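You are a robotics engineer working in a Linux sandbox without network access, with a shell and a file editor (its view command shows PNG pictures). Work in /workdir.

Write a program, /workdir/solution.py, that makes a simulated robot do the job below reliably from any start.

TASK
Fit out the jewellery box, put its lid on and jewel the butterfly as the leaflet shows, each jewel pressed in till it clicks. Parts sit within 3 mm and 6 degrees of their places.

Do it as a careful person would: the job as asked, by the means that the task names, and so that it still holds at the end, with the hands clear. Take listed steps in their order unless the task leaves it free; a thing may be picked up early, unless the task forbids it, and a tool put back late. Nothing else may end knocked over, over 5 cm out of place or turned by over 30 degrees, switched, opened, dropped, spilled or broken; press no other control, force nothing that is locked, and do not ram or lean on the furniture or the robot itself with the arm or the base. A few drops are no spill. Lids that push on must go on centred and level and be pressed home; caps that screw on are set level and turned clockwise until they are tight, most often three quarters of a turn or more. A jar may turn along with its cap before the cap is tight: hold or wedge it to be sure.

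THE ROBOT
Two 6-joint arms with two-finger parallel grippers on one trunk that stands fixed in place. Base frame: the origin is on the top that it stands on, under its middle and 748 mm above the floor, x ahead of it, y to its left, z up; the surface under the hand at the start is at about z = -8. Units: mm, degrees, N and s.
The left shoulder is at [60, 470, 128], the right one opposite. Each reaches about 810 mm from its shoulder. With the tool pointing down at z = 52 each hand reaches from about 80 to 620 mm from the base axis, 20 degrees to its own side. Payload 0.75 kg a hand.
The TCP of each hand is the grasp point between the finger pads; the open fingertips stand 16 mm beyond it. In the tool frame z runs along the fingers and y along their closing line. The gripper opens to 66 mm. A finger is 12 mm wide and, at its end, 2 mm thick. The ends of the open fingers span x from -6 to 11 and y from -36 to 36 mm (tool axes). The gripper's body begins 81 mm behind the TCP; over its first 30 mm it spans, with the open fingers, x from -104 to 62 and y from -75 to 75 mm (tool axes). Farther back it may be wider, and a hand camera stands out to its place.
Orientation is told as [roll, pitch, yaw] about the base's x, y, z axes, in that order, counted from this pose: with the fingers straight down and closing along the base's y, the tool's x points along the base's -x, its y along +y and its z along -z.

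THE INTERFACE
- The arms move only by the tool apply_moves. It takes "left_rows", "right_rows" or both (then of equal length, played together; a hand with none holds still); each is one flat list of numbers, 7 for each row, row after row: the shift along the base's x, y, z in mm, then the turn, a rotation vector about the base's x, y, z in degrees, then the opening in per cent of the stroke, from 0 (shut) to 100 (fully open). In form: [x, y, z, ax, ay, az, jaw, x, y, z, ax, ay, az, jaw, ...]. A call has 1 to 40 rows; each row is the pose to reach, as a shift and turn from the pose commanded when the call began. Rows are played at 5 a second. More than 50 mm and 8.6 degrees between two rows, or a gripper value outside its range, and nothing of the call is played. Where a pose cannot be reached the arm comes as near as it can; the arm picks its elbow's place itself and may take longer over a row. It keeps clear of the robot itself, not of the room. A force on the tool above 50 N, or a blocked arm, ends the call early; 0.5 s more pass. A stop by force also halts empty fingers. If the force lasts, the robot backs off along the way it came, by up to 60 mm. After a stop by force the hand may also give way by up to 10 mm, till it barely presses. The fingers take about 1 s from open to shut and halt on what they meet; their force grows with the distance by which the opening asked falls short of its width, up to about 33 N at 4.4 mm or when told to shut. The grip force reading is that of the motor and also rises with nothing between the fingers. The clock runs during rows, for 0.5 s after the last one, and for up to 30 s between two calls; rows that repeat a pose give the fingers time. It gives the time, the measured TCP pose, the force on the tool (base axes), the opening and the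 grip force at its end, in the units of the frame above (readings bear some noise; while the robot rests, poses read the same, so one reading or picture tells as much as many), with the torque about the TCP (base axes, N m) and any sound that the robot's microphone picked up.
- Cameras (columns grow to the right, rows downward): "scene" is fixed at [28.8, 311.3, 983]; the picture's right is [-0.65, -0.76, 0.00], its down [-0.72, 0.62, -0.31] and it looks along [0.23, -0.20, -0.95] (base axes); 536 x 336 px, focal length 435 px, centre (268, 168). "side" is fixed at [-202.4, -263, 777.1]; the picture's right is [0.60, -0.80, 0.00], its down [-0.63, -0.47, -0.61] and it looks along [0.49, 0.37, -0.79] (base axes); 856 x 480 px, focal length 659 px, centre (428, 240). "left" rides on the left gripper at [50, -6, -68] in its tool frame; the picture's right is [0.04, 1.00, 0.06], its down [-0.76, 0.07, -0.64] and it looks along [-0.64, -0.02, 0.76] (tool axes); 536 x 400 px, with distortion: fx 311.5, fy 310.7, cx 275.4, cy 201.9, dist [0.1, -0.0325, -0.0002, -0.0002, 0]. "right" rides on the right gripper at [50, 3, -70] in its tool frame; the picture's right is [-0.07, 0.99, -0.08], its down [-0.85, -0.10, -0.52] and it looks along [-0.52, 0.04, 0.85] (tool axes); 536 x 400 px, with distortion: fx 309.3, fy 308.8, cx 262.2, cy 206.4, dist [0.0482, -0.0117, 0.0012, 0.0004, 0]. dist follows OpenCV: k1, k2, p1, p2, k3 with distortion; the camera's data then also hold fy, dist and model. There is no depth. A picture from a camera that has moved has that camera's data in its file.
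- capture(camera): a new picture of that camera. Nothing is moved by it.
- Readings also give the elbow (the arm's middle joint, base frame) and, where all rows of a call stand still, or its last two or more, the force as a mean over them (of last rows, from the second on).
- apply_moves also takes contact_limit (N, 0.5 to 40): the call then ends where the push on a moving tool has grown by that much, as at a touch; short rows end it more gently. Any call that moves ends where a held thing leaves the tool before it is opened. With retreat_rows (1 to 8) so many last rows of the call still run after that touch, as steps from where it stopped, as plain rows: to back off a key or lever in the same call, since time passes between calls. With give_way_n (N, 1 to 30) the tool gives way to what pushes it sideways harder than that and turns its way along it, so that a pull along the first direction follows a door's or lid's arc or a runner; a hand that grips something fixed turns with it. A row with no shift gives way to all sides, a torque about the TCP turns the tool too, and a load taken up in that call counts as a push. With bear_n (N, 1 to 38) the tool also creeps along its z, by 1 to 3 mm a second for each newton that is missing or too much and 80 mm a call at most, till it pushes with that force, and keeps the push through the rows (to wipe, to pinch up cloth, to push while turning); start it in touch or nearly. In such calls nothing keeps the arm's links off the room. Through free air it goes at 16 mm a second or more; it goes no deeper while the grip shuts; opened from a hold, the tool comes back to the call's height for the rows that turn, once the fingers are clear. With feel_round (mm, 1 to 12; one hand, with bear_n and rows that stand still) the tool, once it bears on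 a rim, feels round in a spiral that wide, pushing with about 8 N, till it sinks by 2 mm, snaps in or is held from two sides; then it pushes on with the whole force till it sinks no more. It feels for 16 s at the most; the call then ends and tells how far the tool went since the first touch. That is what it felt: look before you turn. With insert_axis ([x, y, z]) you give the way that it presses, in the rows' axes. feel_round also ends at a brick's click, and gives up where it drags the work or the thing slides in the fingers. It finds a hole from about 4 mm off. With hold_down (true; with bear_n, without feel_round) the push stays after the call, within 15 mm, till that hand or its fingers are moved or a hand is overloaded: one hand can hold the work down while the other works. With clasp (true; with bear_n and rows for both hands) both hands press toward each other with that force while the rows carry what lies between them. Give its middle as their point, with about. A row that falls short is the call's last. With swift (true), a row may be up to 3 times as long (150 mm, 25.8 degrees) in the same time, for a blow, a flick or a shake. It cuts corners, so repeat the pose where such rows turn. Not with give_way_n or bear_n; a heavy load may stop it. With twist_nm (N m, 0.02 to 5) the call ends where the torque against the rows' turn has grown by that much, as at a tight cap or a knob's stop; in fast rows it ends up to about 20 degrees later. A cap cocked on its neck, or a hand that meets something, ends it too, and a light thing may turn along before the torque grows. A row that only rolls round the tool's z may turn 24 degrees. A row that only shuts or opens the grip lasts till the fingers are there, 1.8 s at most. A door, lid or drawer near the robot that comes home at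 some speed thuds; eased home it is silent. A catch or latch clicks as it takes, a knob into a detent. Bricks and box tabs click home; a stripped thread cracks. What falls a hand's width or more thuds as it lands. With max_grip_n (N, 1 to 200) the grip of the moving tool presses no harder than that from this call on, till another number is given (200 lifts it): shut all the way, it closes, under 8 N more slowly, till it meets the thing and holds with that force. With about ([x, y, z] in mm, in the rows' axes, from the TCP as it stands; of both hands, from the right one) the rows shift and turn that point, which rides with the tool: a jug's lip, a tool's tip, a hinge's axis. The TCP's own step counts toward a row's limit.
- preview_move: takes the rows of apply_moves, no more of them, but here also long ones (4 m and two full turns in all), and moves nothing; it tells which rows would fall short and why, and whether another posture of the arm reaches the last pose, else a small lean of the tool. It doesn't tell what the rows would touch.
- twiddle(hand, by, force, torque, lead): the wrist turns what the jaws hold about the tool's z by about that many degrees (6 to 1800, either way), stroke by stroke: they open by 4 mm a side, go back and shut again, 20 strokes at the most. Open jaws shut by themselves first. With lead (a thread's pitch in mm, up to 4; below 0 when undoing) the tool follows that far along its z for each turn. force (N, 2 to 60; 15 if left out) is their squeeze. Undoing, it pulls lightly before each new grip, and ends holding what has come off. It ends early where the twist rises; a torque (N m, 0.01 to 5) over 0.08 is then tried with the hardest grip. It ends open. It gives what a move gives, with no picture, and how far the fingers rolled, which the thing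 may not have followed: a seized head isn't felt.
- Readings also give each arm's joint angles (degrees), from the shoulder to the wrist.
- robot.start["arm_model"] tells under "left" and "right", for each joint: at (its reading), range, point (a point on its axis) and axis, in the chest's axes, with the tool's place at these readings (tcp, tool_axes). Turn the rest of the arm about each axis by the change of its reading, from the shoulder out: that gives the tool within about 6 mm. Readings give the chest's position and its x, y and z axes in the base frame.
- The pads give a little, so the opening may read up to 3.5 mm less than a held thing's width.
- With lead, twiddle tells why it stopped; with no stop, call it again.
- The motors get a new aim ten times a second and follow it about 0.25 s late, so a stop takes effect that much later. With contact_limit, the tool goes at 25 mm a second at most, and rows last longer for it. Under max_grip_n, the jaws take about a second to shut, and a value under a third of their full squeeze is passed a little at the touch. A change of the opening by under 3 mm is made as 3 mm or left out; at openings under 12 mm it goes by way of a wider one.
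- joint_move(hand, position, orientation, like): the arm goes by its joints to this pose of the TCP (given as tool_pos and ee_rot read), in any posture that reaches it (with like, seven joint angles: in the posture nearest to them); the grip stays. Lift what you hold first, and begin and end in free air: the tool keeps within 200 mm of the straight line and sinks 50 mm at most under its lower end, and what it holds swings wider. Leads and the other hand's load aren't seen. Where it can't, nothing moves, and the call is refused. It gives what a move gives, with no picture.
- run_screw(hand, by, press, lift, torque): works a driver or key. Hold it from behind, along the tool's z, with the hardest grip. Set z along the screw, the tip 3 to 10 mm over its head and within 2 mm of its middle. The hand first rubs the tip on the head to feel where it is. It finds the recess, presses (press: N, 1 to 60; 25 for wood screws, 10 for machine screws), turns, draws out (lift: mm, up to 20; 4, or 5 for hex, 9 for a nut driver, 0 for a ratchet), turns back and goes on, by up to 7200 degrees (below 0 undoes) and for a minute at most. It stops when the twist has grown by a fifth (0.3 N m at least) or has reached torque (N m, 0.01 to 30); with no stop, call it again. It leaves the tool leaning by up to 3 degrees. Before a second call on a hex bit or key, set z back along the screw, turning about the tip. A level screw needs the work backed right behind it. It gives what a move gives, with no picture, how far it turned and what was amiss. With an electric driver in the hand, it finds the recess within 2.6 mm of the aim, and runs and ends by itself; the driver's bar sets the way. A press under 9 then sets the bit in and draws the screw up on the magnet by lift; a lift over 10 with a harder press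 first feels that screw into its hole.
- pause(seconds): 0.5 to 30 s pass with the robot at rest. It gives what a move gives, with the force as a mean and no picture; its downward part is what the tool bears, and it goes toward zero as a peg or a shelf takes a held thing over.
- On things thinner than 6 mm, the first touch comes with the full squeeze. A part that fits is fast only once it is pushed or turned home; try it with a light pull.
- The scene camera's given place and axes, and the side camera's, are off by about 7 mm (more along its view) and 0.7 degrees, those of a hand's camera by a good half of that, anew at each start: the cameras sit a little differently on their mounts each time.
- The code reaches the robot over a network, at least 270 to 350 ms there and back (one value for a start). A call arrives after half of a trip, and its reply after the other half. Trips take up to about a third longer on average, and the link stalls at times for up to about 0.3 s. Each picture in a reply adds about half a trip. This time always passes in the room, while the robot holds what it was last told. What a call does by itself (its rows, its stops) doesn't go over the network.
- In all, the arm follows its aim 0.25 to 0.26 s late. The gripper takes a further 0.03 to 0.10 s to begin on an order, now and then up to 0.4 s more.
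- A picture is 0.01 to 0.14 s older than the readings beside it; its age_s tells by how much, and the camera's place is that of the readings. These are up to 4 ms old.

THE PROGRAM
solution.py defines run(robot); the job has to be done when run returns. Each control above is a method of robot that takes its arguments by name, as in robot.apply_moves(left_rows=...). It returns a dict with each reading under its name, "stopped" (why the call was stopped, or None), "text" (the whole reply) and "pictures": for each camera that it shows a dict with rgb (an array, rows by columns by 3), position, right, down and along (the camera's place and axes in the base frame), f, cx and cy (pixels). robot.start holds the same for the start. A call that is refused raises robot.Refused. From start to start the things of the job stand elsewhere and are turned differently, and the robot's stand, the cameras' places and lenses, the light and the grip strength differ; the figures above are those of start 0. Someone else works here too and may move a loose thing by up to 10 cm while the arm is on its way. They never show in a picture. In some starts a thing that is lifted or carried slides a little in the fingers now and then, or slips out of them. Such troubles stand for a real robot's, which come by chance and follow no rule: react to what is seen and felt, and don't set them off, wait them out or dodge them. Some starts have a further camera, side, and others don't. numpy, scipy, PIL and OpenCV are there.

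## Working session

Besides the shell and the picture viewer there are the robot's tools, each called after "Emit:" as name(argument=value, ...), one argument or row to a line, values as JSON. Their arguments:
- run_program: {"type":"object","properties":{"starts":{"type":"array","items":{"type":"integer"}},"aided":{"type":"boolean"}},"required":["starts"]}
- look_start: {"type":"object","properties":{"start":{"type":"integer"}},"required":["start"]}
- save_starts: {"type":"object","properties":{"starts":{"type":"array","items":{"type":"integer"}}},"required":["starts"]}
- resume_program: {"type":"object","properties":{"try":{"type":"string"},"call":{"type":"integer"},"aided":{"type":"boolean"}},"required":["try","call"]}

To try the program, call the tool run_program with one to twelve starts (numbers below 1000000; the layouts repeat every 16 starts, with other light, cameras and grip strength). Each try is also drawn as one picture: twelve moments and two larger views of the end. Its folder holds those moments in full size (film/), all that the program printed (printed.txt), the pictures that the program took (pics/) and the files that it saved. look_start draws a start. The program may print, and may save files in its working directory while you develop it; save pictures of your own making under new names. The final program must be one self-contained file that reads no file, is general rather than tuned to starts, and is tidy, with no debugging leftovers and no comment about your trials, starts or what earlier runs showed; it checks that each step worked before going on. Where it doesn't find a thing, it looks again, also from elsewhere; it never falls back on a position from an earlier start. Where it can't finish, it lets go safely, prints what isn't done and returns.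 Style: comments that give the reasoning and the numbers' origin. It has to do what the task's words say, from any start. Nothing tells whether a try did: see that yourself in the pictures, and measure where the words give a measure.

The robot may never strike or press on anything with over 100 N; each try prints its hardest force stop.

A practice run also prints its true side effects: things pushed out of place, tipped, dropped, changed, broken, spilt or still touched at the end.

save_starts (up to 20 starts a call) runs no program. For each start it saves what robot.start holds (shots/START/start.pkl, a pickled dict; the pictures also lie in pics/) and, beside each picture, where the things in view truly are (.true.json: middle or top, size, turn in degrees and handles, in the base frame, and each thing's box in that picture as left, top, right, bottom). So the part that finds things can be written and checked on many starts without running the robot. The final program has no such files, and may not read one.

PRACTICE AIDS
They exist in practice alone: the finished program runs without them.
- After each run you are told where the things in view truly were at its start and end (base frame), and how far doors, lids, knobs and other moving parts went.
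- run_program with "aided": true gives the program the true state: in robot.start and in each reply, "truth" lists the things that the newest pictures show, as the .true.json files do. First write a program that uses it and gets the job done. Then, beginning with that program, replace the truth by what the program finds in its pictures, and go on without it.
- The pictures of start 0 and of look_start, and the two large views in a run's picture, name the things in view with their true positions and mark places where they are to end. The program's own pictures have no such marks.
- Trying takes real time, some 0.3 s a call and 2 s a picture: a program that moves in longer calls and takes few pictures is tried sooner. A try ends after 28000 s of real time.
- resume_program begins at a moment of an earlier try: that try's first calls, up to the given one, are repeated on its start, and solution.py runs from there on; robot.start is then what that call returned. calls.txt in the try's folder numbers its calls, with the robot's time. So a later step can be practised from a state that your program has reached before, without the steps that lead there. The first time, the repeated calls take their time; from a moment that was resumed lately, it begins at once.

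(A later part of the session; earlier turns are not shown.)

Emit:
run_program(
  starts=[87,94,74,91,112,116,120,121,125,127,130,142],
  aided=true,
)

```text
start 87: the program ran to its end; ended at 2489 s after 1064 calls; force stops 0; side effects: none; picture: runs/025_start87/film.png
truly, at the start (base frame, mm): walnut jewellery box middle [297.0, 223.0, 20.0], turned 91.0 degrees; butterfly lid middle [263.0, 436.0, 13.0], turned -168.0 degrees; long divider middle [274.0, -89.0, 20.0], turned 95.0 degrees; short divider middle [300.0, -44.0, 20.0], turned 95.0 degrees; short divider middle [330.0, -42.0, 20.0], turned 95.0 degrees; purple ring pad middle [352.0, -182.0, 21.0], turned 48.0 degrees; large teal jewel middle [193.0, -180.0, 10.0], turned -32.0 degrees; large teal jewel middle [228.0, -93.0, 10.0], turned -164.0 degrees; small pink jewel middle [186.0, -97.0, 10.0], turned -144.0 degrees; small pink jewel middle [309.0, 54.0, 4.0], turned -131.0 degrees; small blue jewel middle [203.0, 45.0, 4.0], turned 141.0 degrees; small blue jewel middle [231.0, -135.0, 10.0], turned -140.0 degrees; large purple jewel middle [178.0, -13.0, 10.0], turned 166.0 degrees; large purple jewel middle [163.0, 37.0, 5.0], turned -177.0 degrees; small teal jewel middle [190.0, -139.0, 10.0], turned -64.0 degrees; small teal jewel middle [235.0, -177.0, 10.0], turned 41.0 degrees
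truly, at the end (base frame, mm): walnut jewellery box middle [297.0, 223.0, 20.0], turned 91.0 degrees; butterfly lid middle [298.0, 223.0, 57.0], turned 91.0 degrees; long divider middle [297.0, 223.0, 19.0], turned -89.0 degrees; short divider middle [297.0, 252.0, 19.0], turned 1.0 degrees; short divider middle [297.0, 194.0, 19.0], turned 1.0 degrees; purple ring pad middle [327.0, 223.0, 20.0], turned -89.0 degrees; large teal jewel middle [260.0, 160.0, 59.0], turned -151.0 degrees; large teal jewel middle [259.0, 284.0, 59.0], turned -133.0 degrees; small pink jewel middle [277.0, 253.0, 59.0], turned 22.0 degrees; small pink jewel middle [278.0, 193.0, 59.0], turned -120.0 degrees; small blue jewel middle [287.0, 281.0, 59.0], turned 97.0 degrees; small blue jewel middle [288.0, 165.0, 59.0], turned 71.0 degrees; large purple jewel middle [332.0, 173.0, 59.0], turned 17.0 degrees; large purple jewel middle [331.0, 273.0, 59.0], turned 63.0 degrees; small teal jewel middle [313.0, 249.0, 59.0], turned -109.0 degrees; small teal jewel middle [314.0, 197.0, 59.0], turned 87.0 degrees
the jewel is no longer where it was; looking again
done 15 calls 1064 cpu 165

start 94: the program ran to its end; ended at 2348 s after 980 calls; force stops 0; side effects: none; picture: runs/025_start94/film.png
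truly, at the start (base frame, mm): walnut jewellery box middle [274.0, 239.0, 22.0], turned -85.0 degrees; butterfly lid middle [312.0, 539.0, 15.0], turned -177.0 degrees; long divider middle [289.0, -22.0, 22.0], turned 84.0 degrees; short divider middle [334.0, 8.0, 22.0], turned 86.0 degrees; short divider middle [353.0, 13.0, 22.0], turned 84.0 degrees; purple ring pad middle [348.0, -122.0, 23.0], turned -148.0 degrees; large teal jewel middle [210.0, 70.0, 12.0], turned -63.0 degrees; large teal jewel middle [243.0, -18.0, 12.0], turned -89.0 degrees; small pink jewel middle [202.0, -13.0, 12.0], turned -6.0 degrees; small pink jewel middle [263.0, 110.0, 7.0], turned -6.0 degrees; small blue jewel middle [239.0, -59.0, 12.0], turned 144.0 degrees; small blue jewel middle [294.0, -135.0, 5.0], turned -112.0 degrees; large purple jewel middle [203.0, -131.0, 7.0], turned -110.0 degrees; large purple jewel middle [248.0, 24.0, 12.0], turned -11.0 degrees; small teal jewel middle [197.0, -55.0, 12.0], turned -147.0 degrees; small teal jewel middle [206.0, 28.0, 12.0], turned 38.0 degrees
truly, at the end (base frame, mm): walnut jewellery box middle [275.0, 237.0, 22.0], turned -84.0 degrees; butterfly lid middle [276.0, 236.0, 59.0], turned -84.0 degrees; long divider middle [275.0, 237.0, 21.0], turned 96.0 degrees; short divider middle [278.0, 208.0, 21.0], turned -174.0 degrees; short divider middle [273.0, 265.0, 21.0], turned 6.0 degrees; purple ring pad middle [244.0, 233.0, 22.0], turned -84.0 degrees; large teal jewel middle [308.0, 302.0, 61.0], turned 167.0 degrees; large teal jewel middle [320.0, 178.0, 61.0], turned 23.0 degrees; small pink jewel middle [299.0, 208.0, 61.0], turned 90.0 degrees; small pink jewel middle [293.0, 268.0, 61.0], turned 101.0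 degrees; small blue jewel middle [292.0, 179.0, 61.0], turned -16.0 degrees; small blue jewel middle [280.0, 295.0, 61.0], turned 106.0 degrees; large purple jewel middle [237.0, 283.0, 61.0], turned -81.0 degrees; large purple jewel middle [247.0, 183.0, 61.0], turned -126.0 degrees; small teal jewel middle [257.0, 260.0, 61.0], turned 114.0 degrees; small teal jewel middle [263.0, 209.0, 61.0], turned -60.0 degrees
the jewel is no longer where it was; looking again
done 15 calls 980 cpu 157

start 74: the program ran to its end; ended at 1480 s after 612 calls; force stops 0; side effects: none; picture: runs/025_start74/film.png
truly, at the start (base frame, mm): walnut jewellery box middle [213.0, 184.0, 24.0], turned -85.0 degrees; butterfly lid middle [285.0, 423.0, 18.0], turned -106.0 degrees; long divider middle [294.0, -85.0, 24.0], turned 86.0 degrees; short divider middle [326.0, -44.0, 24.0], turned 88.0 degrees; short divider middle [356.0, -45.0, 24.0], turned 88.0 degrees; purple ring pad middle [332.0, -142.0, 26.0], turned -178.0 degrees; large teal jewel middle [167.0, 32.0, 10.0], turned -16.0 degrees; large teal jewel middle [296.0, 49.0, 10.0], turned -174.0 degrees; small pink jewel middle [280.0, -227.0, 9.0], turned 153.0 degrees; small pink jewel middle [250.0, 39.0, 9.0], turned -36.0 degrees; small blue jewel middle [247.0, -125.0, 14.0], turned -124.0 degrees; small blue jewel middle [206.0, -81.0, 14.0], turned -5.0 degrees; large purple jewel middle [203.0, -165.0, 15.0], turned 110.0 degrees; large purple jewel middle [250.0, -41.0, 15.0], turned 21.0 degrees; small teal jewel middle [208.0, -39.0, 14.0], turned 71.0 degrees; small teal jewel middle [245.0, -167.0, 14.0], turned -23.0 degrees
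truly, at the end (base frame, mm): walnut jewellery box middle [213.0, 185.0, 24.0], turned -85.0 degrees; butterfly lid middle [214.0, 185.0, 62.0], turned -85.0 degrees; long divider middle [214.0, 185.0, 23.0], turned -85.0 degrees; short divider middle [211.0, 214.0, 23.0], turned 5.0 degrees; short divider middle [216.0, 156.0, 23.0], turned 5.0 degrees; purple ring pad middle [185.0, 182.0, 25.0], turned 99.0 degrees; large teal jewel middle [167.0, 32.0, 10.0], turned -16.0 degrees; large teal jewel middle [296.0, 49.0, 10.0], turned -174.0 degrees; small pink jewel middle [280.0, -227.0, 9.0], turned 153.0 degrees; small pink jewel middle [236.0, 157.0, 63.0], turned 178.0 degrees; small blue jewel middle [247.0, -125.0, 14.0], turned -124.0 degrees; small blue jewel middle [206.0, -82.0, 14.0], turned -5.0 degrees; large purple jewel middle [203.0, -165.0, 15.0], turned 110.0 degrees; large purple jewel middle [250.0, -41.0, 15.0], turned 21.0 degrees; small teal jewel middle [208.0, -40.0, 14.0], turned 71.0 degrees; small teal jewel middle [245.0, -167.0, 14.0], turned -23.0 degrees
the left arm fell short: out of reach; looking again
the left arm fell short: out of reach; looking again
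the left arm fell short: out of reach; looking again
the left arm fell short: out of reach; looking again
the left arm fell short: out of reach; looking again
the left arm fell short: out of reach; looking again
the left arm fell short: out of reach; looking again
the left arm fell short: out of reach; looking again
the left arm fell short: out of reach; looking again
the left arm fell short: out of reach; looking again
done 6 calls 612 cpu 131

start 91: the program ran to its end; ended at 1952 s after 843 calls; force stops 0; side effects: none; picture: runs/025_start91/film.png
truly, at the start (base frame, mm): walnut jewellery box middle [350.0, 194.0, 23.0], turned -16.0 degrees; butterfly lid middle [276.0, 440.0, 17.0], turned 79.0 degrees; long divider middle [328.0, -57.0, 24.0], turned 88.0 degrees; short divider middle [361.0, -17.0, 24.0], turned 86.0 degrees; short divider middle [391.0, -19.0, 24.0], turned 86.0 degrees; purple ring pad middle [370.0, -126.0, 25.0], turned 166.0 degrees; large teal jewel middle [285.0, -12.0, 14.0], turned 66.0 degrees; large teal jewel middle [282.0, -54.0, 14.0], turned -81.0 degrees; small pink jewel middle [238.0, -93.0, 13.0], turned -73.0 degrees; small pink jewel middle [374.0, 73.0, 8.0], turned -131.0 degrees; small blue jewel middle [243.0, -10.0, 13.0], turned -13.0 degrees; small blue jewel middle [277.0, -138.0, 13.0], turned 98.0 degrees; large purple jewel middle [235.0, -135.0, 14.0], turned -158.0 degrees; large purple jewel middle [246.0, 32.0, 14.0], turned -60.0 degrees; small teal jewel middle [280.0, -96.0, 13.0], turned 105.0 degrees; small teal jewel middle [240.0, -52.0, 13.0], turned -87.0 degrees
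truly, at the end (base frame, mm): walnut jewellery box middle [350.0, 193.0, 23.0], turned -16.0 degrees; butterfly lid middle [351.0, 193.0, 61.0], turned -16.0 degrees; long divider middle [350.0, 193.0, 22.0], turned -16.0 degrees; short divider middle [378.0, 185.0, 22.0], turned -106.0 degrees; short divider middle [322.0, 201.0, 22.0], turned 74.0 degrees; purple ring pad middle [343.0, 165.0, 24.0], turned -16.0 degrees; large teal jewel middle [302.0, 246.0, 63.0], turned 5.0 degrees; large teal jewel middle [421.0, 212.0, 63.0], turned -127.0 degrees; small pink jewel middle [385.0, 204.0, 62.0], turned 165.0 degrees; small pink jewel middle [328.0, 220.0, 62.0], turned 154.0 degrees; small blue jewel middle [409.0, 187.0, 62.0], turned -72.0 degrees; small blue jewel middle [298.0, 218.0, 62.0], turned -68.0 degrees; large purple jewel middle [293.0, 174.0, 63.0], turned -143.0 degrees; large purple jewel middle [390.0, 147.0, 63.0], turned -92.0 degrees; small teal jewel middle [322.0, 185.0, 62.0], turned -164.0 degrees; small teal jewel middle [372.0, 170.0, 62.0], turned -86.0 degrees
done 15 calls 843 cpu 89

start 112: the program ran to its end; ended at 2117 s after 896 calls; force stops 0; side effects: none; picture: runs/025_start112/film.png
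truly, at the start (base frame, mm): walnut jewellery box middle [338.0, 182.0, 17.0], turned -143.0 degrees; butterfly lid middle [277.0, 400.0, 10.0], turned 4.0 degrees; long divider middle [343.0, -77.0, 17.0], turned 97.0 degrees; short divider middle [368.0, -31.0, 17.0], turned 97.0 degrees; short divider middle [398.0, -28.0, 17.0], turned 97.0 degrees; purple ring pad middle [397.0, -137.0, 18.0], turned -96.0 degrees; large teal jewel middle [246.0, -4.0, 7.0], turned 81.0 degrees; large teal jewel middle [293.0, -40.0, 7.0], turned 119.0 degrees; small pink jewel middle [302.0, -124.0, 7.0], turned -120.0 degrees; small pink jewel middle [256.0, -87.0, 7.0], turned -37.0 degrees; small blue jewel middle [277.0, 46.0, 1.0], turned -121.0 degrees; small blue jewel middle [288.0, 1.0, 7.0], turned -81.0 degrees; large purple jewel middle [221.0, -186.0, 2.0], turned 109.0 degrees; large purple jewel middle [298.0, -82.0, 7.0], turned -164.0 degrees; small teal jewel middle [261.0, -129.0, 7.0], turned -123.0 degrees; small teal jewel middle [307.0, -166.0, 7.0], turned -96.0 degrees
truly, at the end (base frame, mm): walnut jewellery box middle [339.0, 182.0, 17.0], turned -143.0 degrees; butterfly lid middle [338.0, 182.0, 54.0], turned -143.0 degrees; long divider middle [339.0, 181.0, 16.0], turned -143.0 degrees; short divider middle [315.0, 164.0, 16.0], turned 127.0 degrees; short divider middle [362.0, 199.0, 16.0], turned 127.0 degrees; purple ring pad middle [322.0, 204.0, 17.0], turned 35.0 degrees; large teal jewel middle [410.0, 189.0, 56.0], turned -91.0 degrees; large teal jewel middle [311.0, 114.0, 56.0], turned -128.0 degrees; small pink jewel middle [374.0, 184.0, 56.0], turned -142.0 degrees; small pink jewel middle [326.0, 148.0, 56.0], turned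 76.0 degrees; small blue jewel middle [298.0, 139.0, 56.0], turned -83.0 degrees; small blue jewel middle [390.0, 209.0, 56.0], turned 137.0 degrees; large purple jewel middle [277.0, 179.0, 56.0], turned -109.0 degrees; large purple jewel middle [357.0, 239.0, 56.0], turned 174.0 degrees; small teal jewel middle [349.0, 211.0, 56.0], turned -27.0 degrees; small teal jewel middle [307.0, 179.0, 56.0], turned -43.0 degrees
done 15 calls 896 cpu 96

start 116: the program ran to its end; ended at 1755 s after 790 calls; force stops 0; side effects: none; picture: runs/025_start116/film.png
truly, at the start (base frame, mm): walnut jewellery box middle [271.0, 318.0, 18.0], turned 177.0 degrees; butterfly lid middle [224.0, 609.0, 12.0], turned 105.0 degrees; long divider middle [311.0, 49.0, 19.0], turned 91.0 degrees; short divider middle [340.0, 91.0, 19.0], turned 91.0 degrees; short divider middle [370.0, 92.0, 19.0], turned 91.0 degrees; purple ring pad middle [412.0, -47.0, 14.0], turned -5.0 degrees; large teal jewel middle [202.0, 181.0, 4.0], turned 103.0 degrees; large teal jewel middle [354.0, 182.0, 4.0], turned -94.0 degrees; small pink jewel middle [223.0, 48.0, 8.0], turned -60.0 degrees; small pink jewel middle [298.0, 177.0, 3.0], turned -121.0 degrees; small blue jewel middle [222.0, 90.0, 8.0], turned -28.0 degrees; small blue jewel middle [224.0, 6.0, 8.0], turned 80.0 degrees; large purple jewel middle [224.0, -36.0, 9.0], turned -120.0 degrees; large purple jewel middle [264.0, 90.0, 9.0], turned -134.0 degrees; small teal jewel middle [266.0, -36.0, 8.0], turned 27.0 degrees; small teal jewel middle [266.0, 6.0, 8.0], turned -106.0 degrees
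truly, at the end (base frame, mm): walnut jewellery box middle [271.0, 316.0, 18.0], turned 177.0 degrees; butterfly lid middle [271.0, 315.0, 56.0], turned 177.0 degrees; long divider middle [271.0, 315.0, 17.0], turned 178.0 degrees; short divider middle [300.0, 314.0, 17.0], turned -92.0 degrees; short divider middle [242.0, 316.0, 17.0], turned -93.0 degrees; purple ring pad middle [274.0, 346.0, 19.0], turned -1.0 degrees; large teal jewel middle [331.0, 275.0, 58.0], turned 131.0 degrees; large teal jewel middle [207.0, 280.0, 58.0], turned -171.0 degrees; small pink jewel middle [300.0, 294.0, 57.0], turned -92.0 degrees; small pink jewel middle [240.0, 297.0, 57.0], turned 162.0 degrees; small blue jewel middle [213.0, 308.0, 57.0], turned -31.0 degrees; small blue jewel middle [329.0, 303.0, 57.0], turned 47.0 degrees; large purple jewel middle [323.0, 347.0, 58.0], turned 72.0 degrees; large purple jewel middle [223.0, 352.0, 58.0], turned -32.0 degrees; small teal jewel middle [298.0, 330.0, 57.0], turned -171.0 degrees; small teal jewel middle [246.0, 333.0, 57.0], turned 57.0 degrees
done 15 calls 790 cpu 86

start 120: the program ran to its end; ended at 2050 s after 881 calls; force stops 0; side effects: none; picture: runs/025_start120/film.png
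truly, at the start (base frame, mm): walnut jewellery box middle [293.0, 136.0, 16.0], turned 95.0 degrees; butterfly lid middle [279.0, 439.0, 10.0], turned -77.0 degrees; long divider middle [326.0, -104.0, 16.0], turned 96.0 degrees; short divider middle [362.0, -71.0, 16.0], turned -95.0 degrees; short divider middle [391.0, -64.0, 16.0], turned 95.0 degrees; purple ring pad middle [397.0, -164.0, 18.0], turned -9.0 degrees; large teal jewel middle [230.0, -30.0, 7.0], turned 169.0 degrees; large teal jewel middle [276.0, -67.0, 7.0], turned 133.0 degrees; small pink jewel middle [238.0, -113.0, 6.0], turned -169.0 degrees; small pink jewel middle [203.0, 16.0, 1.0], turned 82.0 degrees; small blue jewel middle [243.0, -155.0, 6.0], turned 28.0 degrees; small blue jewel middle [285.0, -151.0, 6.0], turned -47.0 degrees; large purple jewel middle [247.0, -197.0, 7.0], turned 107.0 degrees; large purple jewel middle [280.0, -109.0, 7.0], turned 62.0 degrees; small teal jewel middle [289.0, -192.0, 6.0], turned -16.0 degrees; small teal jewel middle [234.0, -71.0, 6.0], turned -156.0 degrees
truly, at the end (base frame, mm): walnut jewellery box middle [294.0, 136.0, 16.0], turned 95.0 degrees; butterfly lid middle [294.0, 137.0, 54.0], turned 95.0 degrees; long divider middle [293.0, 136.0, 15.0], turned 95.0 degrees; short divider middle [291.0, 165.0, 15.0], turned -175.0 degrees; short divider middle [296.0, 107.0, 15.0], turned 5.0 degrees; purple ring pad middle [324.0, 137.0, 17.0], turned 94.0 degrees; large teal jewel middle [251.0, 195.0, 56.0], turned 23.0 degrees; large teal jewel middle [261.0, 72.0, 56.0], turned -132.0 degrees; small pink jewel middle [277.0, 105.0, 55.0], turned -57.0 degrees; small pink jewel middle [272.0, 165.0, 55.0], turned 13.0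 degrees; small blue jewel middle [279.0, 194.0, 55.0], turned 5.0 degrees; small blue jewel middle [289.0, 78.0, 55.0], turned 108.0 degrees; large purple jewel middle [324.0, 189.0, 56.0], turned -143.0 degrees; large purple jewel middle [332.0, 90.0, 56.0], turned -113.0 degrees; small teal jewel middle [312.0, 112.0, 55.0], turned -161.0 degrees; small teal jewel middle [308.0, 164.0, 55.0], turned 163.0 degrees
done 15 calls 881 cpu 105

start 121: the program ran to its end; ended at 1896 s after 850 calls; force stops 0; side effects: none; picture: runs/025_start121/film.png
truly, at the start (base frame, mm): walnut jewellery box middle [348.0, 143.0, 18.0], turned -179.0 degrees; butterfly lid middle [345.0, 354.0, 11.0], turned 56.0 degrees; long divider middle [332.0, -59.0, 18.0], turned 86.0 degrees; short divider middle [365.0, -19.0, 18.0], turned 86.0 degrees; short divider middle [407.0, -16.0, 18.0], turned 85.0 degrees; purple ring pad middle [374.0, -128.0, 20.0], turned 63.0 degrees; large teal jewel middle [289.0, -14.0, 9.0], turned 126.0 degrees; large teal jewel middle [286.0, -56.0, 9.0], turned 59.0 degrees; small pink jewel middle [204.0, -116.0, 2.0], turned -85.0 degrees; small pink jewel middle [284.0, -98.0, 8.0], turned 144.0 degrees; small blue jewel middle [244.0, -53.0, 8.0], turned 3.0 degrees; small blue jewel middle [343.0, -194.0, 3.0], turned -178.0 degrees; large purple jewel middle [239.0, -137.0, 9.0], turned 164.0 degrees; large purple jewel middle [250.0, 31.0, 9.0], turned -175.0 degrees; small teal jewel middle [292.0, 28.0, 8.0], turned 17.0 degrees; small teal jewel middle [247.0, -11.0, 8.0], turned -35.0 degrees
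truly, at the end (base frame, mm): walnut jewellery box middle [349.0, 140.0, 18.0], turned -178.0 degrees; butterfly lid middle [349.0, 140.0, 55.0], turned -178.0 degrees; long divider middle [349.0, 140.0, 17.0], turned -178.0 degrees; short divider middle [320.0, 139.0, 17.0], turned 91.0 degrees; short divider middle [378.0, 140.0, 17.0], turned 91.0 degrees; purple ring pad middle [347.0, 169.0, 18.0], turned 180.0 degrees; large teal jewel middle [288.0, 100.0, 58.0], turned -52.0 degrees; large teal jewel middle [412.0, 103.0, 58.0], turned -30.0 degrees; small pink jewel middle [380.0, 120.0, 57.0], turned 32.0 degrees; small pink jewel middle [320.0, 119.0, 57.0], turned -94.0 degrees; small blue jewel middle [408.0, 131.0, 57.0], turned -56.0 degrees; small blue jewel middle [292.0, 128.0, 57.0], turned 93.0 degrees; large purple jewel middle [398.0, 175.0, 58.0], turned 105.0 degrees; large purple jewel middle [299.0, 172.0, 58.0], turned -53.0 degrees; small teal jewel middle [375.0, 156.0, 57.0], turned 155.0 degrees; small teal jewel middle [323.0, 155.0, 57.0], turned 102.0 degrees
done 15 calls 850 cpu 102

start 125: the program ran to its end; ended at 2097 s after 917 calls; force stops 0; side effects: none; picture: runs/025_start125/film.png
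truly, at the start (base frame, mm): walnut jewellery box middle [263.0, 138.0, 21.0], turned 44.0 degrees; butterfly lid middle [284.0, 441.0, 15.0], turned -148.0 degrees; long divider middle [342.0, -87.0, 22.0], turned 93.0 degrees; short divider middle [370.0, -43.0, 22.0], turned 93.0 degrees; short divider middle [400.0, -42.0, 22.0], turned -87.0 degrees; purple ring pad middle [430.0, -200.0, 18.0], turned -43.0 degrees; large teal jewel middle [250.0, -7.0, 12.0], turned -103.0 degrees; large teal jewel middle [258.0, -175.0, 12.0], turned 58.0 degrees; small pink jewel middle [254.0, -91.0, 11.0], turned 5.0 degrees; small pink jewel middle [298.0, -131.0, 11.0], turned 100.0 degrees; small blue jewel middle [292.0, -5.0, 11.0], turned -87.0 degrees; small blue jewel middle [326.0, -207.0, 6.0], turned -53.0 degrees; large purple jewel middle [296.0, -89.0, 12.0], turned -51.0 degrees; large purple jewel middle [294.0, -47.0, 12.0], turned 5.0 degrees; small teal jewel middle [252.0, -49.0, 11.0], turned -44.0 degrees; small teal jewel middle [256.0, -133.0, 11.0], turned -161.0 degrees
truly, at the end (base frame, mm): walnut jewellery box middle [265.0, 134.0, 21.0], turned 43.0 degrees; butterfly lid middle [266.0, 135.0, 59.0], turned 43.0 degrees; long divider middle [266.0, 134.0, 20.0], turned 43.0 degrees; short divider middle [287.0, 153.0, 20.0], turned 133.0 degrees; short divider middle [244.0, 114.0, 20.0], turned -47.0 degrees; purple ring pad middle [286.0, 113.0, 22.0], turned -139.0 degrees; large teal jewel middle [285.0, 205.0, 61.0], turned 44.0 degrees; large teal jewel middle [195.0, 120.0, 61.0], turned 175.0 degrees; small pink jewel middle [274.0, 170.0, 60.0], turned -104.0 degrees; small pink jewel middle [230.0, 129.0, 60.0], turned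 50.0 degrees; small blue jewel middle [216.0, 102.0, 60.0], turned -149.0 degrees; small blue jewel middle [301.0, 182.0, 60.0], turned 167.0 degrees; large purple jewel middle [325.0, 144.0, 61.0], turned -174.0 degrees; large purple jewel middle [252.0, 76.0, 61.0], turned 106.0 degrees; small teal jewel middle [296.0, 141.0, 60.0], turned 62.0 degrees; small teal jewel middle [258.0, 105.0, 60.0], turned 20.0 degrees
done 15 calls 917 cpu 102

start 127: the program ran to its end; ended at 1916 s after 825 calls; force stops 4, the hardest at 54 N; side effects: none; picture: runs/025_start127/film.png
truly, at the start (base frame, mm): walnut jewellery box middle [304.0, 167.0, 18.0], turned 105.0 degrees; butterfly lid middle [268.0, 462.0, 11.0], turned -2.0 degrees; long divider middle [293.0, -92.0, 18.0], turned 84.0 degrees; short divider middle [335.0, -53.0, 18.0], turned 87.0 degrees; short divider middle [365.0, -55.0, 18.0], turned 87.0 degrees; purple ring pad middle [370.0, -183.0, 20.0], turned -25.0 degrees; large teal jewel middle [259.0, -49.0, 9.0], turned -104.0 degrees; large teal jewel middle [257.0, -91.0, 9.0], turned -28.0 degrees; small pink jewel middle [254.0, -133.0, 8.0], turned 37.0 degrees; small pink jewel middle [273.0, 35.0, 3.0], turned -41.0 degrees; small blue jewel middle [203.0, 39.0, 3.0], turned 115.0 degrees; small blue jewel middle [212.0, -130.0, 8.0], turned 95.0 degrees; large purple jewel middle [220.0, -5.0, 9.0], turned 165.0 degrees; large purple jewel middle [210.0, -172.0, 9.0], turned -159.0 degrees; small teal jewel middle [252.0, -175.0, 8.0], turned 55.0 degrees; small teal jewel middle [215.0, -88.0, 8.0], turned 123.0 degrees
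truly, at the end (base frame, mm): walnut jewellery box middle [308.0, 164.0, 18.0], turned 105.0 degrees; butterfly lid middle [150.0, 116.0, 11.0], turned 14.0 degrees; long divider middle [308.0, 164.0, 17.0], turned 105.0 degrees; short divider middle [300.0, 191.0, 17.0], turned 15.0 degrees; short divider middle [316.0, 135.0, 17.0], turned -165.0 degrees; purple ring pad middle [337.0, 170.0, 18.0], turned -74.0 degrees; large teal jewel middle [259.0, -49.0, 9.0], turned -104.0 degrees; large teal jewel middle [256.0, -91.0, 9.0], turned -28.0 degrees; small pink jewel middle [116.0, 128.0, 13.0], turned 146.0 degrees; small pink jewel middle [174.0, 143.0, 13.0], turned 64.0 degrees; small blue jewel middle [203.0, 39.0, 3.0], turned 115.0 degrees; small blue jewel middle [212.0, -131.0, 8.0], turned 95.0 degrees; large purple jewel middle [220.0, -5.0, 9.0], turned 165.0 degrees; large purple jewel middle [210.0, -172.0, 9.0], turned -159.0 degrees; small teal jewel middle [252.0, -175.0, 8.0], turned 55.0 degrees; small teal jewel middle [172.0, 109.0, 18.0], turned 118.0 degrees
the lid is no longer where it was; looking again
the lid is nowhere to be seen; looking again
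the left arm fell short: stopped in row 2 (left hand): the force on the tool passed its limit at 52 N (the readings are from after the stop); the commanded pose is now the measured one; looking again
the left arm fell short: stopped in row 10 (left hand): the force on the tool passed its limit at 51 N (the readings are from after the stop); the commanded pose is now the measured one; looking again
the left arm fell short: stopped in row 7 (left hand): the force on the tool passed its limit at 54 N (the readings are from after the stop); the commanded pose is now the measured one; looking again
the left arm fell short: stopped in row 9 (left hand): the force on the tool passed its limit at 53 N (the readings are from after the stop); the commanded pose is now the measured one; looking again
the lid is nowhere to be seen; looking again
the lid is nowhere to be seen; looking again
the lid is nowhere to be seen; looking again
the lid is nowhere to be seen; looking again
the lid is nowhere to be seen; looking again
done 7 calls 825 cpu 129

start 130: the program ran to its end; ended at 2414 s after 1117 calls; force stops 0; side effects: none; picture: runs/025_start130/film.png
truly, at the start (base frame, mm): walnut jewellery box middle [218.0, 207.0, 23.0], turned -175.0 degrees; butterfly lid middle [275.0, 429.0, 17.0], turned 66.0 degrees; long divider middle [292.0, -86.0, 23.0], turned 92.0 degrees; short divider middle [321.0, -43.0, 23.0], turned 92.0 degrees; short divider middle [351.0, -42.0, 23.0], turned 92.0 degrees; purple ring pad middle [358.0, -176.0, 25.0], turned -74.0 degrees; large teal jewel middle [306.0, 49.0, 8.0], turned -93.0 degrees; large teal jewel middle [208.0, -174.0, 14.0], turned 151.0 degrees; small pink jewel middle [243.0, -4.0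, 13.0], turned -138.0 degrees; small pink jewel middle [248.0, -130.0, 13.0], turned 55.0 degrees; small blue jewel middle [353.0, 50.0, 8.0], turned 170.0 degrees; small blue jewel middle [269.0, -213.0, 8.0], turned 46.0 degrees; large purple jewel middle [246.0, -88.0, 14.0], turned -151.0 degrees; large purple jewel middle [212.0, 42.0, 8.0], turned -27.0 degrees; small teal jewel middle [206.0, -132.0, 13.0], turned -20.0 degrees; small teal jewel middle [204.0, -90.0, 13.0], turned 64.0 degrees
truly, at the end (base frame, mm): walnut jewellery box middle [218.0, 207.0, 23.0], turned -176.0 degrees; butterfly lid middle [217.0, 208.0, 61.0], turned -175.0 degrees; long divider middle [218.0, 207.0, 22.0], turned -175.0 degrees; short divider middle [189.0, 204.0, 22.0], turned 95.0 degrees; short divider middle [247.0, 209.0, 22.0], turned 95.0 degrees; purple ring pad middle [217.0, 235.0, 24.0], turned 5.0 degrees; large teal jewel middle [159.0, 165.0, 62.0], turned -14.0 degrees; large teal jewel middle [282.0, 175.0, 63.0], turned 130.0 degrees; small pink jewel middle [189.0, 185.0, 62.0], turned 76.0 degrees; small pink jewel middle [249.0, 190.0, 62.0], turned 50.0 degrees; small blue jewel middle [160.0, 193.0, 62.0], turned 113.0 degrees; small blue jewel middle [276.0, 202.0, 62.0], turned -164.0 degrees; large purple jewel middle [264.0, 246.0, 63.0], turned 153.0 degrees; large purple jewel middle [165.0, 237.0, 63.0], turned -68.0 degrees; small teal jewel middle [242.0, 226.0, 62.0], turned 78.0 degrees; small teal jewel middle [190.0, 221.0, 62.0], turned 99.0 degrees
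done 15 calls 1117 cpu 129

start 142: the program ran to its end; ended at 1457 s after 646 calls; force stops 0; side effects: none; picture: runs/025_start142/film.png
truly, at the start (base frame, mm): walnut jewellery box middle [274.0, 239.0, 22.0], turned -85.0 degrees; butterfly lid middle [312.0, 539.0, 15.0], turned -177.0 degrees; long divider middle [289.0, -22.0, 22.0], turned 84.0 degrees; short divider middle [334.0, 8.0, 22.0], turned 86.0 degrees; short divider middle [353.0, 13.0, 22.0], turned 84.0 degrees; purple ring pad middle [348.0, -121.0, 23.0], turned -148.0 degrees; large teal jewel middle [210.0, 70.0, 12.0], turned -63.0 degrees; large teal jewel middle [243.0, -18.0, 12.0], turned -89.0 degrees; small pink jewel middle [202.0, -13.0, 12.0], turned -6.0 degrees; small pink jewel middle [263.0, 110.0, 7.0], turned -6.0 degrees; small blue jewel middle [239.0, -59.0, 12.0], turned 144.0 degrees; small blue jewel middle [291.0, -133.0, 5.0], turned -82.0 degrees; large purple jewel middle [203.0, -129.0, 7.0], turned -109.0 degrees; large purple jewel middle [248.0, 24.0, 12.0], turned -10.0 degrees; small teal jewel middle [197.0, -55.0, 12.0], turned -147.0 degrees; small teal jewel middle [206.0, 29.0, 12.0], turned 38.0 degrees
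truly, at the end (base frame, mm): walnut jewellery box middle [274.0, 238.0, 22.0], turned -85.0 degrees; butterfly lid middle [273.0, 237.0, 59.0], turned -85.0 degrees; long divider middle [274.0, 238.0, 21.0], turned -85.0 degrees; short divider middle [271.0, 267.0, 21.0], turned -175.0 degrees; short divider middle [276.0, 208.0, 21.0], turned 5.0 degrees; purple ring pad middle [246.0, 237.0, 22.0], turned 96.0 degrees; large teal jewel middle [209.0, 71.0, 12.0], turned -63.0 degrees; large teal jewel middle [242.0, -17.0, 12.0], turned -89.0 degrees; small pink jewel middle [290.0, 269.0, 61.0], turned 135.0 degrees; small pink jewel middle [296.0, 209.0, 61.0], turned -15.0 degrees; small blue jewel middle [238.0, -59.0, 12.0], turned 144.0 degrees; small blue jewel middle [291.0, -133.0, 5.0], turned -82.0 degrees; large purple jewel middle [203.0, -129.0, 7.0], turned -109.0 degrees; large purple jewel middle [247.0, 25.0, 12.0], turned -11.0 degrees; small teal jewel middle [267.0, 254.0, 65.0], turned 75.0 degrees; small teal jewel middle [260.0, 210.0, 61.0], turned 14.0 degrees
no hand can get at the jewel; looking again
no hand can get at the jewel; looking again
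no hand can get at the jewel; looking again
no hand can get at the jewel; looking again
no hand can get at the jewel; looking again
no hand can get at the jewel; looking again
no hand can get at the jewel; looking again
no hand can get at the jewel; looking again
no hand can get at the jewel; looking again
no hand can get at the jewel; looking again
done 8 calls 646 cpu 94
```

```bash
cd /workdir && wc -l src/* && cat runs/025_start74/notes.txt | tail -50
```

```text
   127 src/10_geometry.py
   270 src/20_arm.py
   332 src/30_view.py
   138 src/40_shapes.py
   388 src/45_things.py
   243 src/50_bench.py
   187 src/60_stock.py
    86 src/70_plan.py
   266 src/80_fit.py
  2037 total
428 997s ===== 5 small pink jewel
433 1016s inspect left True ['small pin'] [252.3  36.6   8.1] y0 t0 TRUE small pin [250  39   9] y-36 t0 
433 1016s plan left lean 0 at [ 0.   0.  -1.7] cost 0.00 open 28.00 direct 0.6s
437 1028s track jewel 3 True 1.00/48 [ 0.4  0.1  0.7 -0.   0.   0. ]
439 1030s track jewel 1 True 0.96/47 [ 0.1  0.1  0.1  0.   0.  -0. ]
441 1036s lower from [ 0.6 -0.3  0.7] to [ 0.6 -0.3  0.7] push 5.00
443 1038s check_hold gap 16.20 1.00/19 [-0.  -0.1  0.  -0.  -0.  -0. ]  slid [ 0.4 -0.1 -1. ] [-0.   0.2 -0. ] TRUE small pin [249  39   9] y-36 t1
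446 1046s check_hold gap 16.20 0.95/18 [-0.  -0.  -0.1 -0.  -0.1 -0. ]  slid [ 0.4 -0.1 -1.1] [-0.   0.1 -0. ] TRUE small pin [236 156 119] y179 t1
446 1046s track lid 3 True 0.96/115 [ 0.5 -0.2  0.1 -0.   0.   0.1]
448 1050s check_hold gap 16.20 0.95/18 [-0.   0.   0.1 -0.  -0.   0. ]  slid [ 0.4 -0.1 -1. ] [-0.1  0.1 -0. ] TRUE small pin [236 157  78] y179 t1
448 1050s track lid 1 True 0.85/77 [-0.   0.1 -0.  -0.  -0.  -0.1]
454 1060s heard: snap
455 1062s lower from [ 0.  -0.2  8.8] to [-0.3  0.3  0.5] push 21.50
457 1064s press push 8.00 off [ 0.  -0.2  0.4] clicks 1
464 1077s track lid 3 True 0.97/300 [ 0.1 -0.4  0.1 -0.  -0.   0.1]
464 1077s in_host 1.00/100 [-0.  -0.1  0.6 -0.   0.   0. ]
464 1077s inspect left True ['small pin'] [240.6 154.9  63.2] y-85 t0 TRUE small pin [236 157  63] y178 t0 off [-0.  -0.1  0.6 -0.   0.   0. ]
464 1077s MARK 
464 1077s ===== 6 small pink jewel
469 1090s inspect right FAILED ['small pin'] [439.2 -33.7  13.3] y0 t0 TRUE large tea [296  49  10] y-174 t0 
473 1103s inspect right FAILED ['small pin'] [ 346.5 -346.3   13.3] y0 t0 TRUE small pin [ 280 -227    9] y153 t123 
478 1121s inspect left FAILED ['small pin'] [493.7 205.8  13.3] y0 t0 TRUE large tea [296  49  10] y-174 t0 
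482 1135s inspect left FAILED ['small pin', 'small tea', 'small blu', 'large tea', 'large pur'] [413.   -1.4  13.3] y0 t0 TRUE large tea [296  49  10] y-174 t0 
488 1156s inspect right FAILED ['small pin', 'small tea', 'small blu', 'large tea', 'large pur'] [ 271.9 -283.7   13.3] y0 t0 TRUE small pin [ 280 -227    9] y153 t123 
493 1176s inspect left FAILED ['small pin', 'small tea', 'small blu', 'large tea', 'large pur'] [404.9  26.8  13.3] y0 t0 TRUE large tea [296  49  10] y-174 t0 
498 1195s inspect right FAILED ['small pin', 'small tea', 'small blu', 'large tea', 'large pur'] [ 279.9 -229.3   13.3] y0 t0 TRUE small pin [ 280 -227    9] y153 t123 
502 1206s inspect right FAILED ['small pin', 'small tea', 'small blu', 'large tea', 'large pur'] [ 241.6 -326.1   13.3] y0 t0 TRUE small pin [ 280 -227    9] y153 t123 
506 1220s inspect right FAILED ['small pin', 'small tea', 'small blu', 'large tea', 'large pur'] [ 324.3 -346.3   13.3] y0 t0 TRUE small pin [ 280 -227    9] y153 t123 
510 1234s inspect right FAILED ['small pin', 'small tea', 'small blu', 'large tea', 'large pur'] [400.9 -44.2  13.3] y0 t0 TRUE large tea [296  49  10] y-174 t0 
515 1256s inspect left FAILED ['small pin', 'small tea', 'small blu', 'large tea', 'large pur'] [404.9  46.5  13.3] y0 t0 TRUE large tea [296  49  10] y-174 t0 
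520 1277s inspect right FAILED ['small pin', 'small tea', 'small blu', 'large tea', 'large pur'] [ 350.5 -262.    13.3] y0 t0 TRUE small pin [ 280 -227    9] y153 t123 
524 1289s inspect right FAILED ['small pin', 'small tea', 'small blu', 'large tea', 'large pur'] [ 281.9 -344.7   13.3] y0 t0 TRUE small pin [ 280 -227    9] y153 t123 
529 1306s inspect left FAILED ['small pin', 'small tea', 'small blu', 'large tea', 'large pur'] [182.5 184.6  65.4] y0 t0 TRUE small pin [236 157  63] y178 t0 
533 1318s inspect left FAILED ['small pin', 'small tea', 'small blu', 'large tea', 'large pur'] [269.2 112.   65.4] y0 t0 TRUE small pin [236 157  63] y178 t0 
538 1336s inspect right FAILED ['small pin', 'small tea', 'small blu', 'large tea', 'large pur'] [ 314.2 -258.    13.3] y0 t0 TRUE small pin [ 280 -227    9] y153 t123 
556 1381s take_stock board [280.  -86.5  -1.2] y-92 t0 [ 203 -166]1 [251 -43]1 [209 -41]2 [296  46]2 [ 245 -168]2 [169  30]2 [207 -84]1 [ 247 -126]1 [421  26]1 [417 -27]1 [433 -47]1 [475  26]2 [447 -60]2 [497 187]2 [158 248]5 [11  3]5 [219 117]5 [239 177]5 [413   0]5 [ 354 -308]1 [443  37]5 [265 206]5 [ 312 -294]5 [271 157]5 [ 352 -327]5 [197 173]5 [ 417 -343]1 [453 -26]5 [ 390 -262]5 [326 -44]5 [158 210]5 [400 -44]5 [166 147]5 [ 271 -282]5
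560 1392s inspect right FAILED ['small pin'] [ 354.5 -309.    13.3] y0 t0 TRUE small pin [ 280 -227    9] y153 t123 
564 1402s inspect right FAILED ['small pin'] [ 417.1 -343.2   13.3] y0 t0 TRUE small pin [ 280 -227    9] y153 t123 
569 1417s inspect left FAILED ['small pin', 'small tea', 'small blu', 'large tea', 'large pur'] [158.8 248.6  65.6] y0 t0 TRUE small pin [236 157  63] y178 t0 
572 1429s TROUBLE the left arm fell short: out of reach
576 1434s TROUBLE the left arm fell short: out of reach
580 1439s TROUBLE the left arm fell short: out of reach
584 1443s TROUBLE the left arm fell short: out of reach
588 1448s TROUBLE the left arm fell short: out of reach
592 1453s TROUBLE the left arm fell short: out of reach
596 1457s TROUBLE the left arm fell short: out of reach
600 1462s TROUBLE the left arm fell short: out of reach
604 1467s TROUBLE the left arm fell short: out of reach
608 1471s TROUBLE the left arm fell short: out of reach
612 1480s MARK end
```

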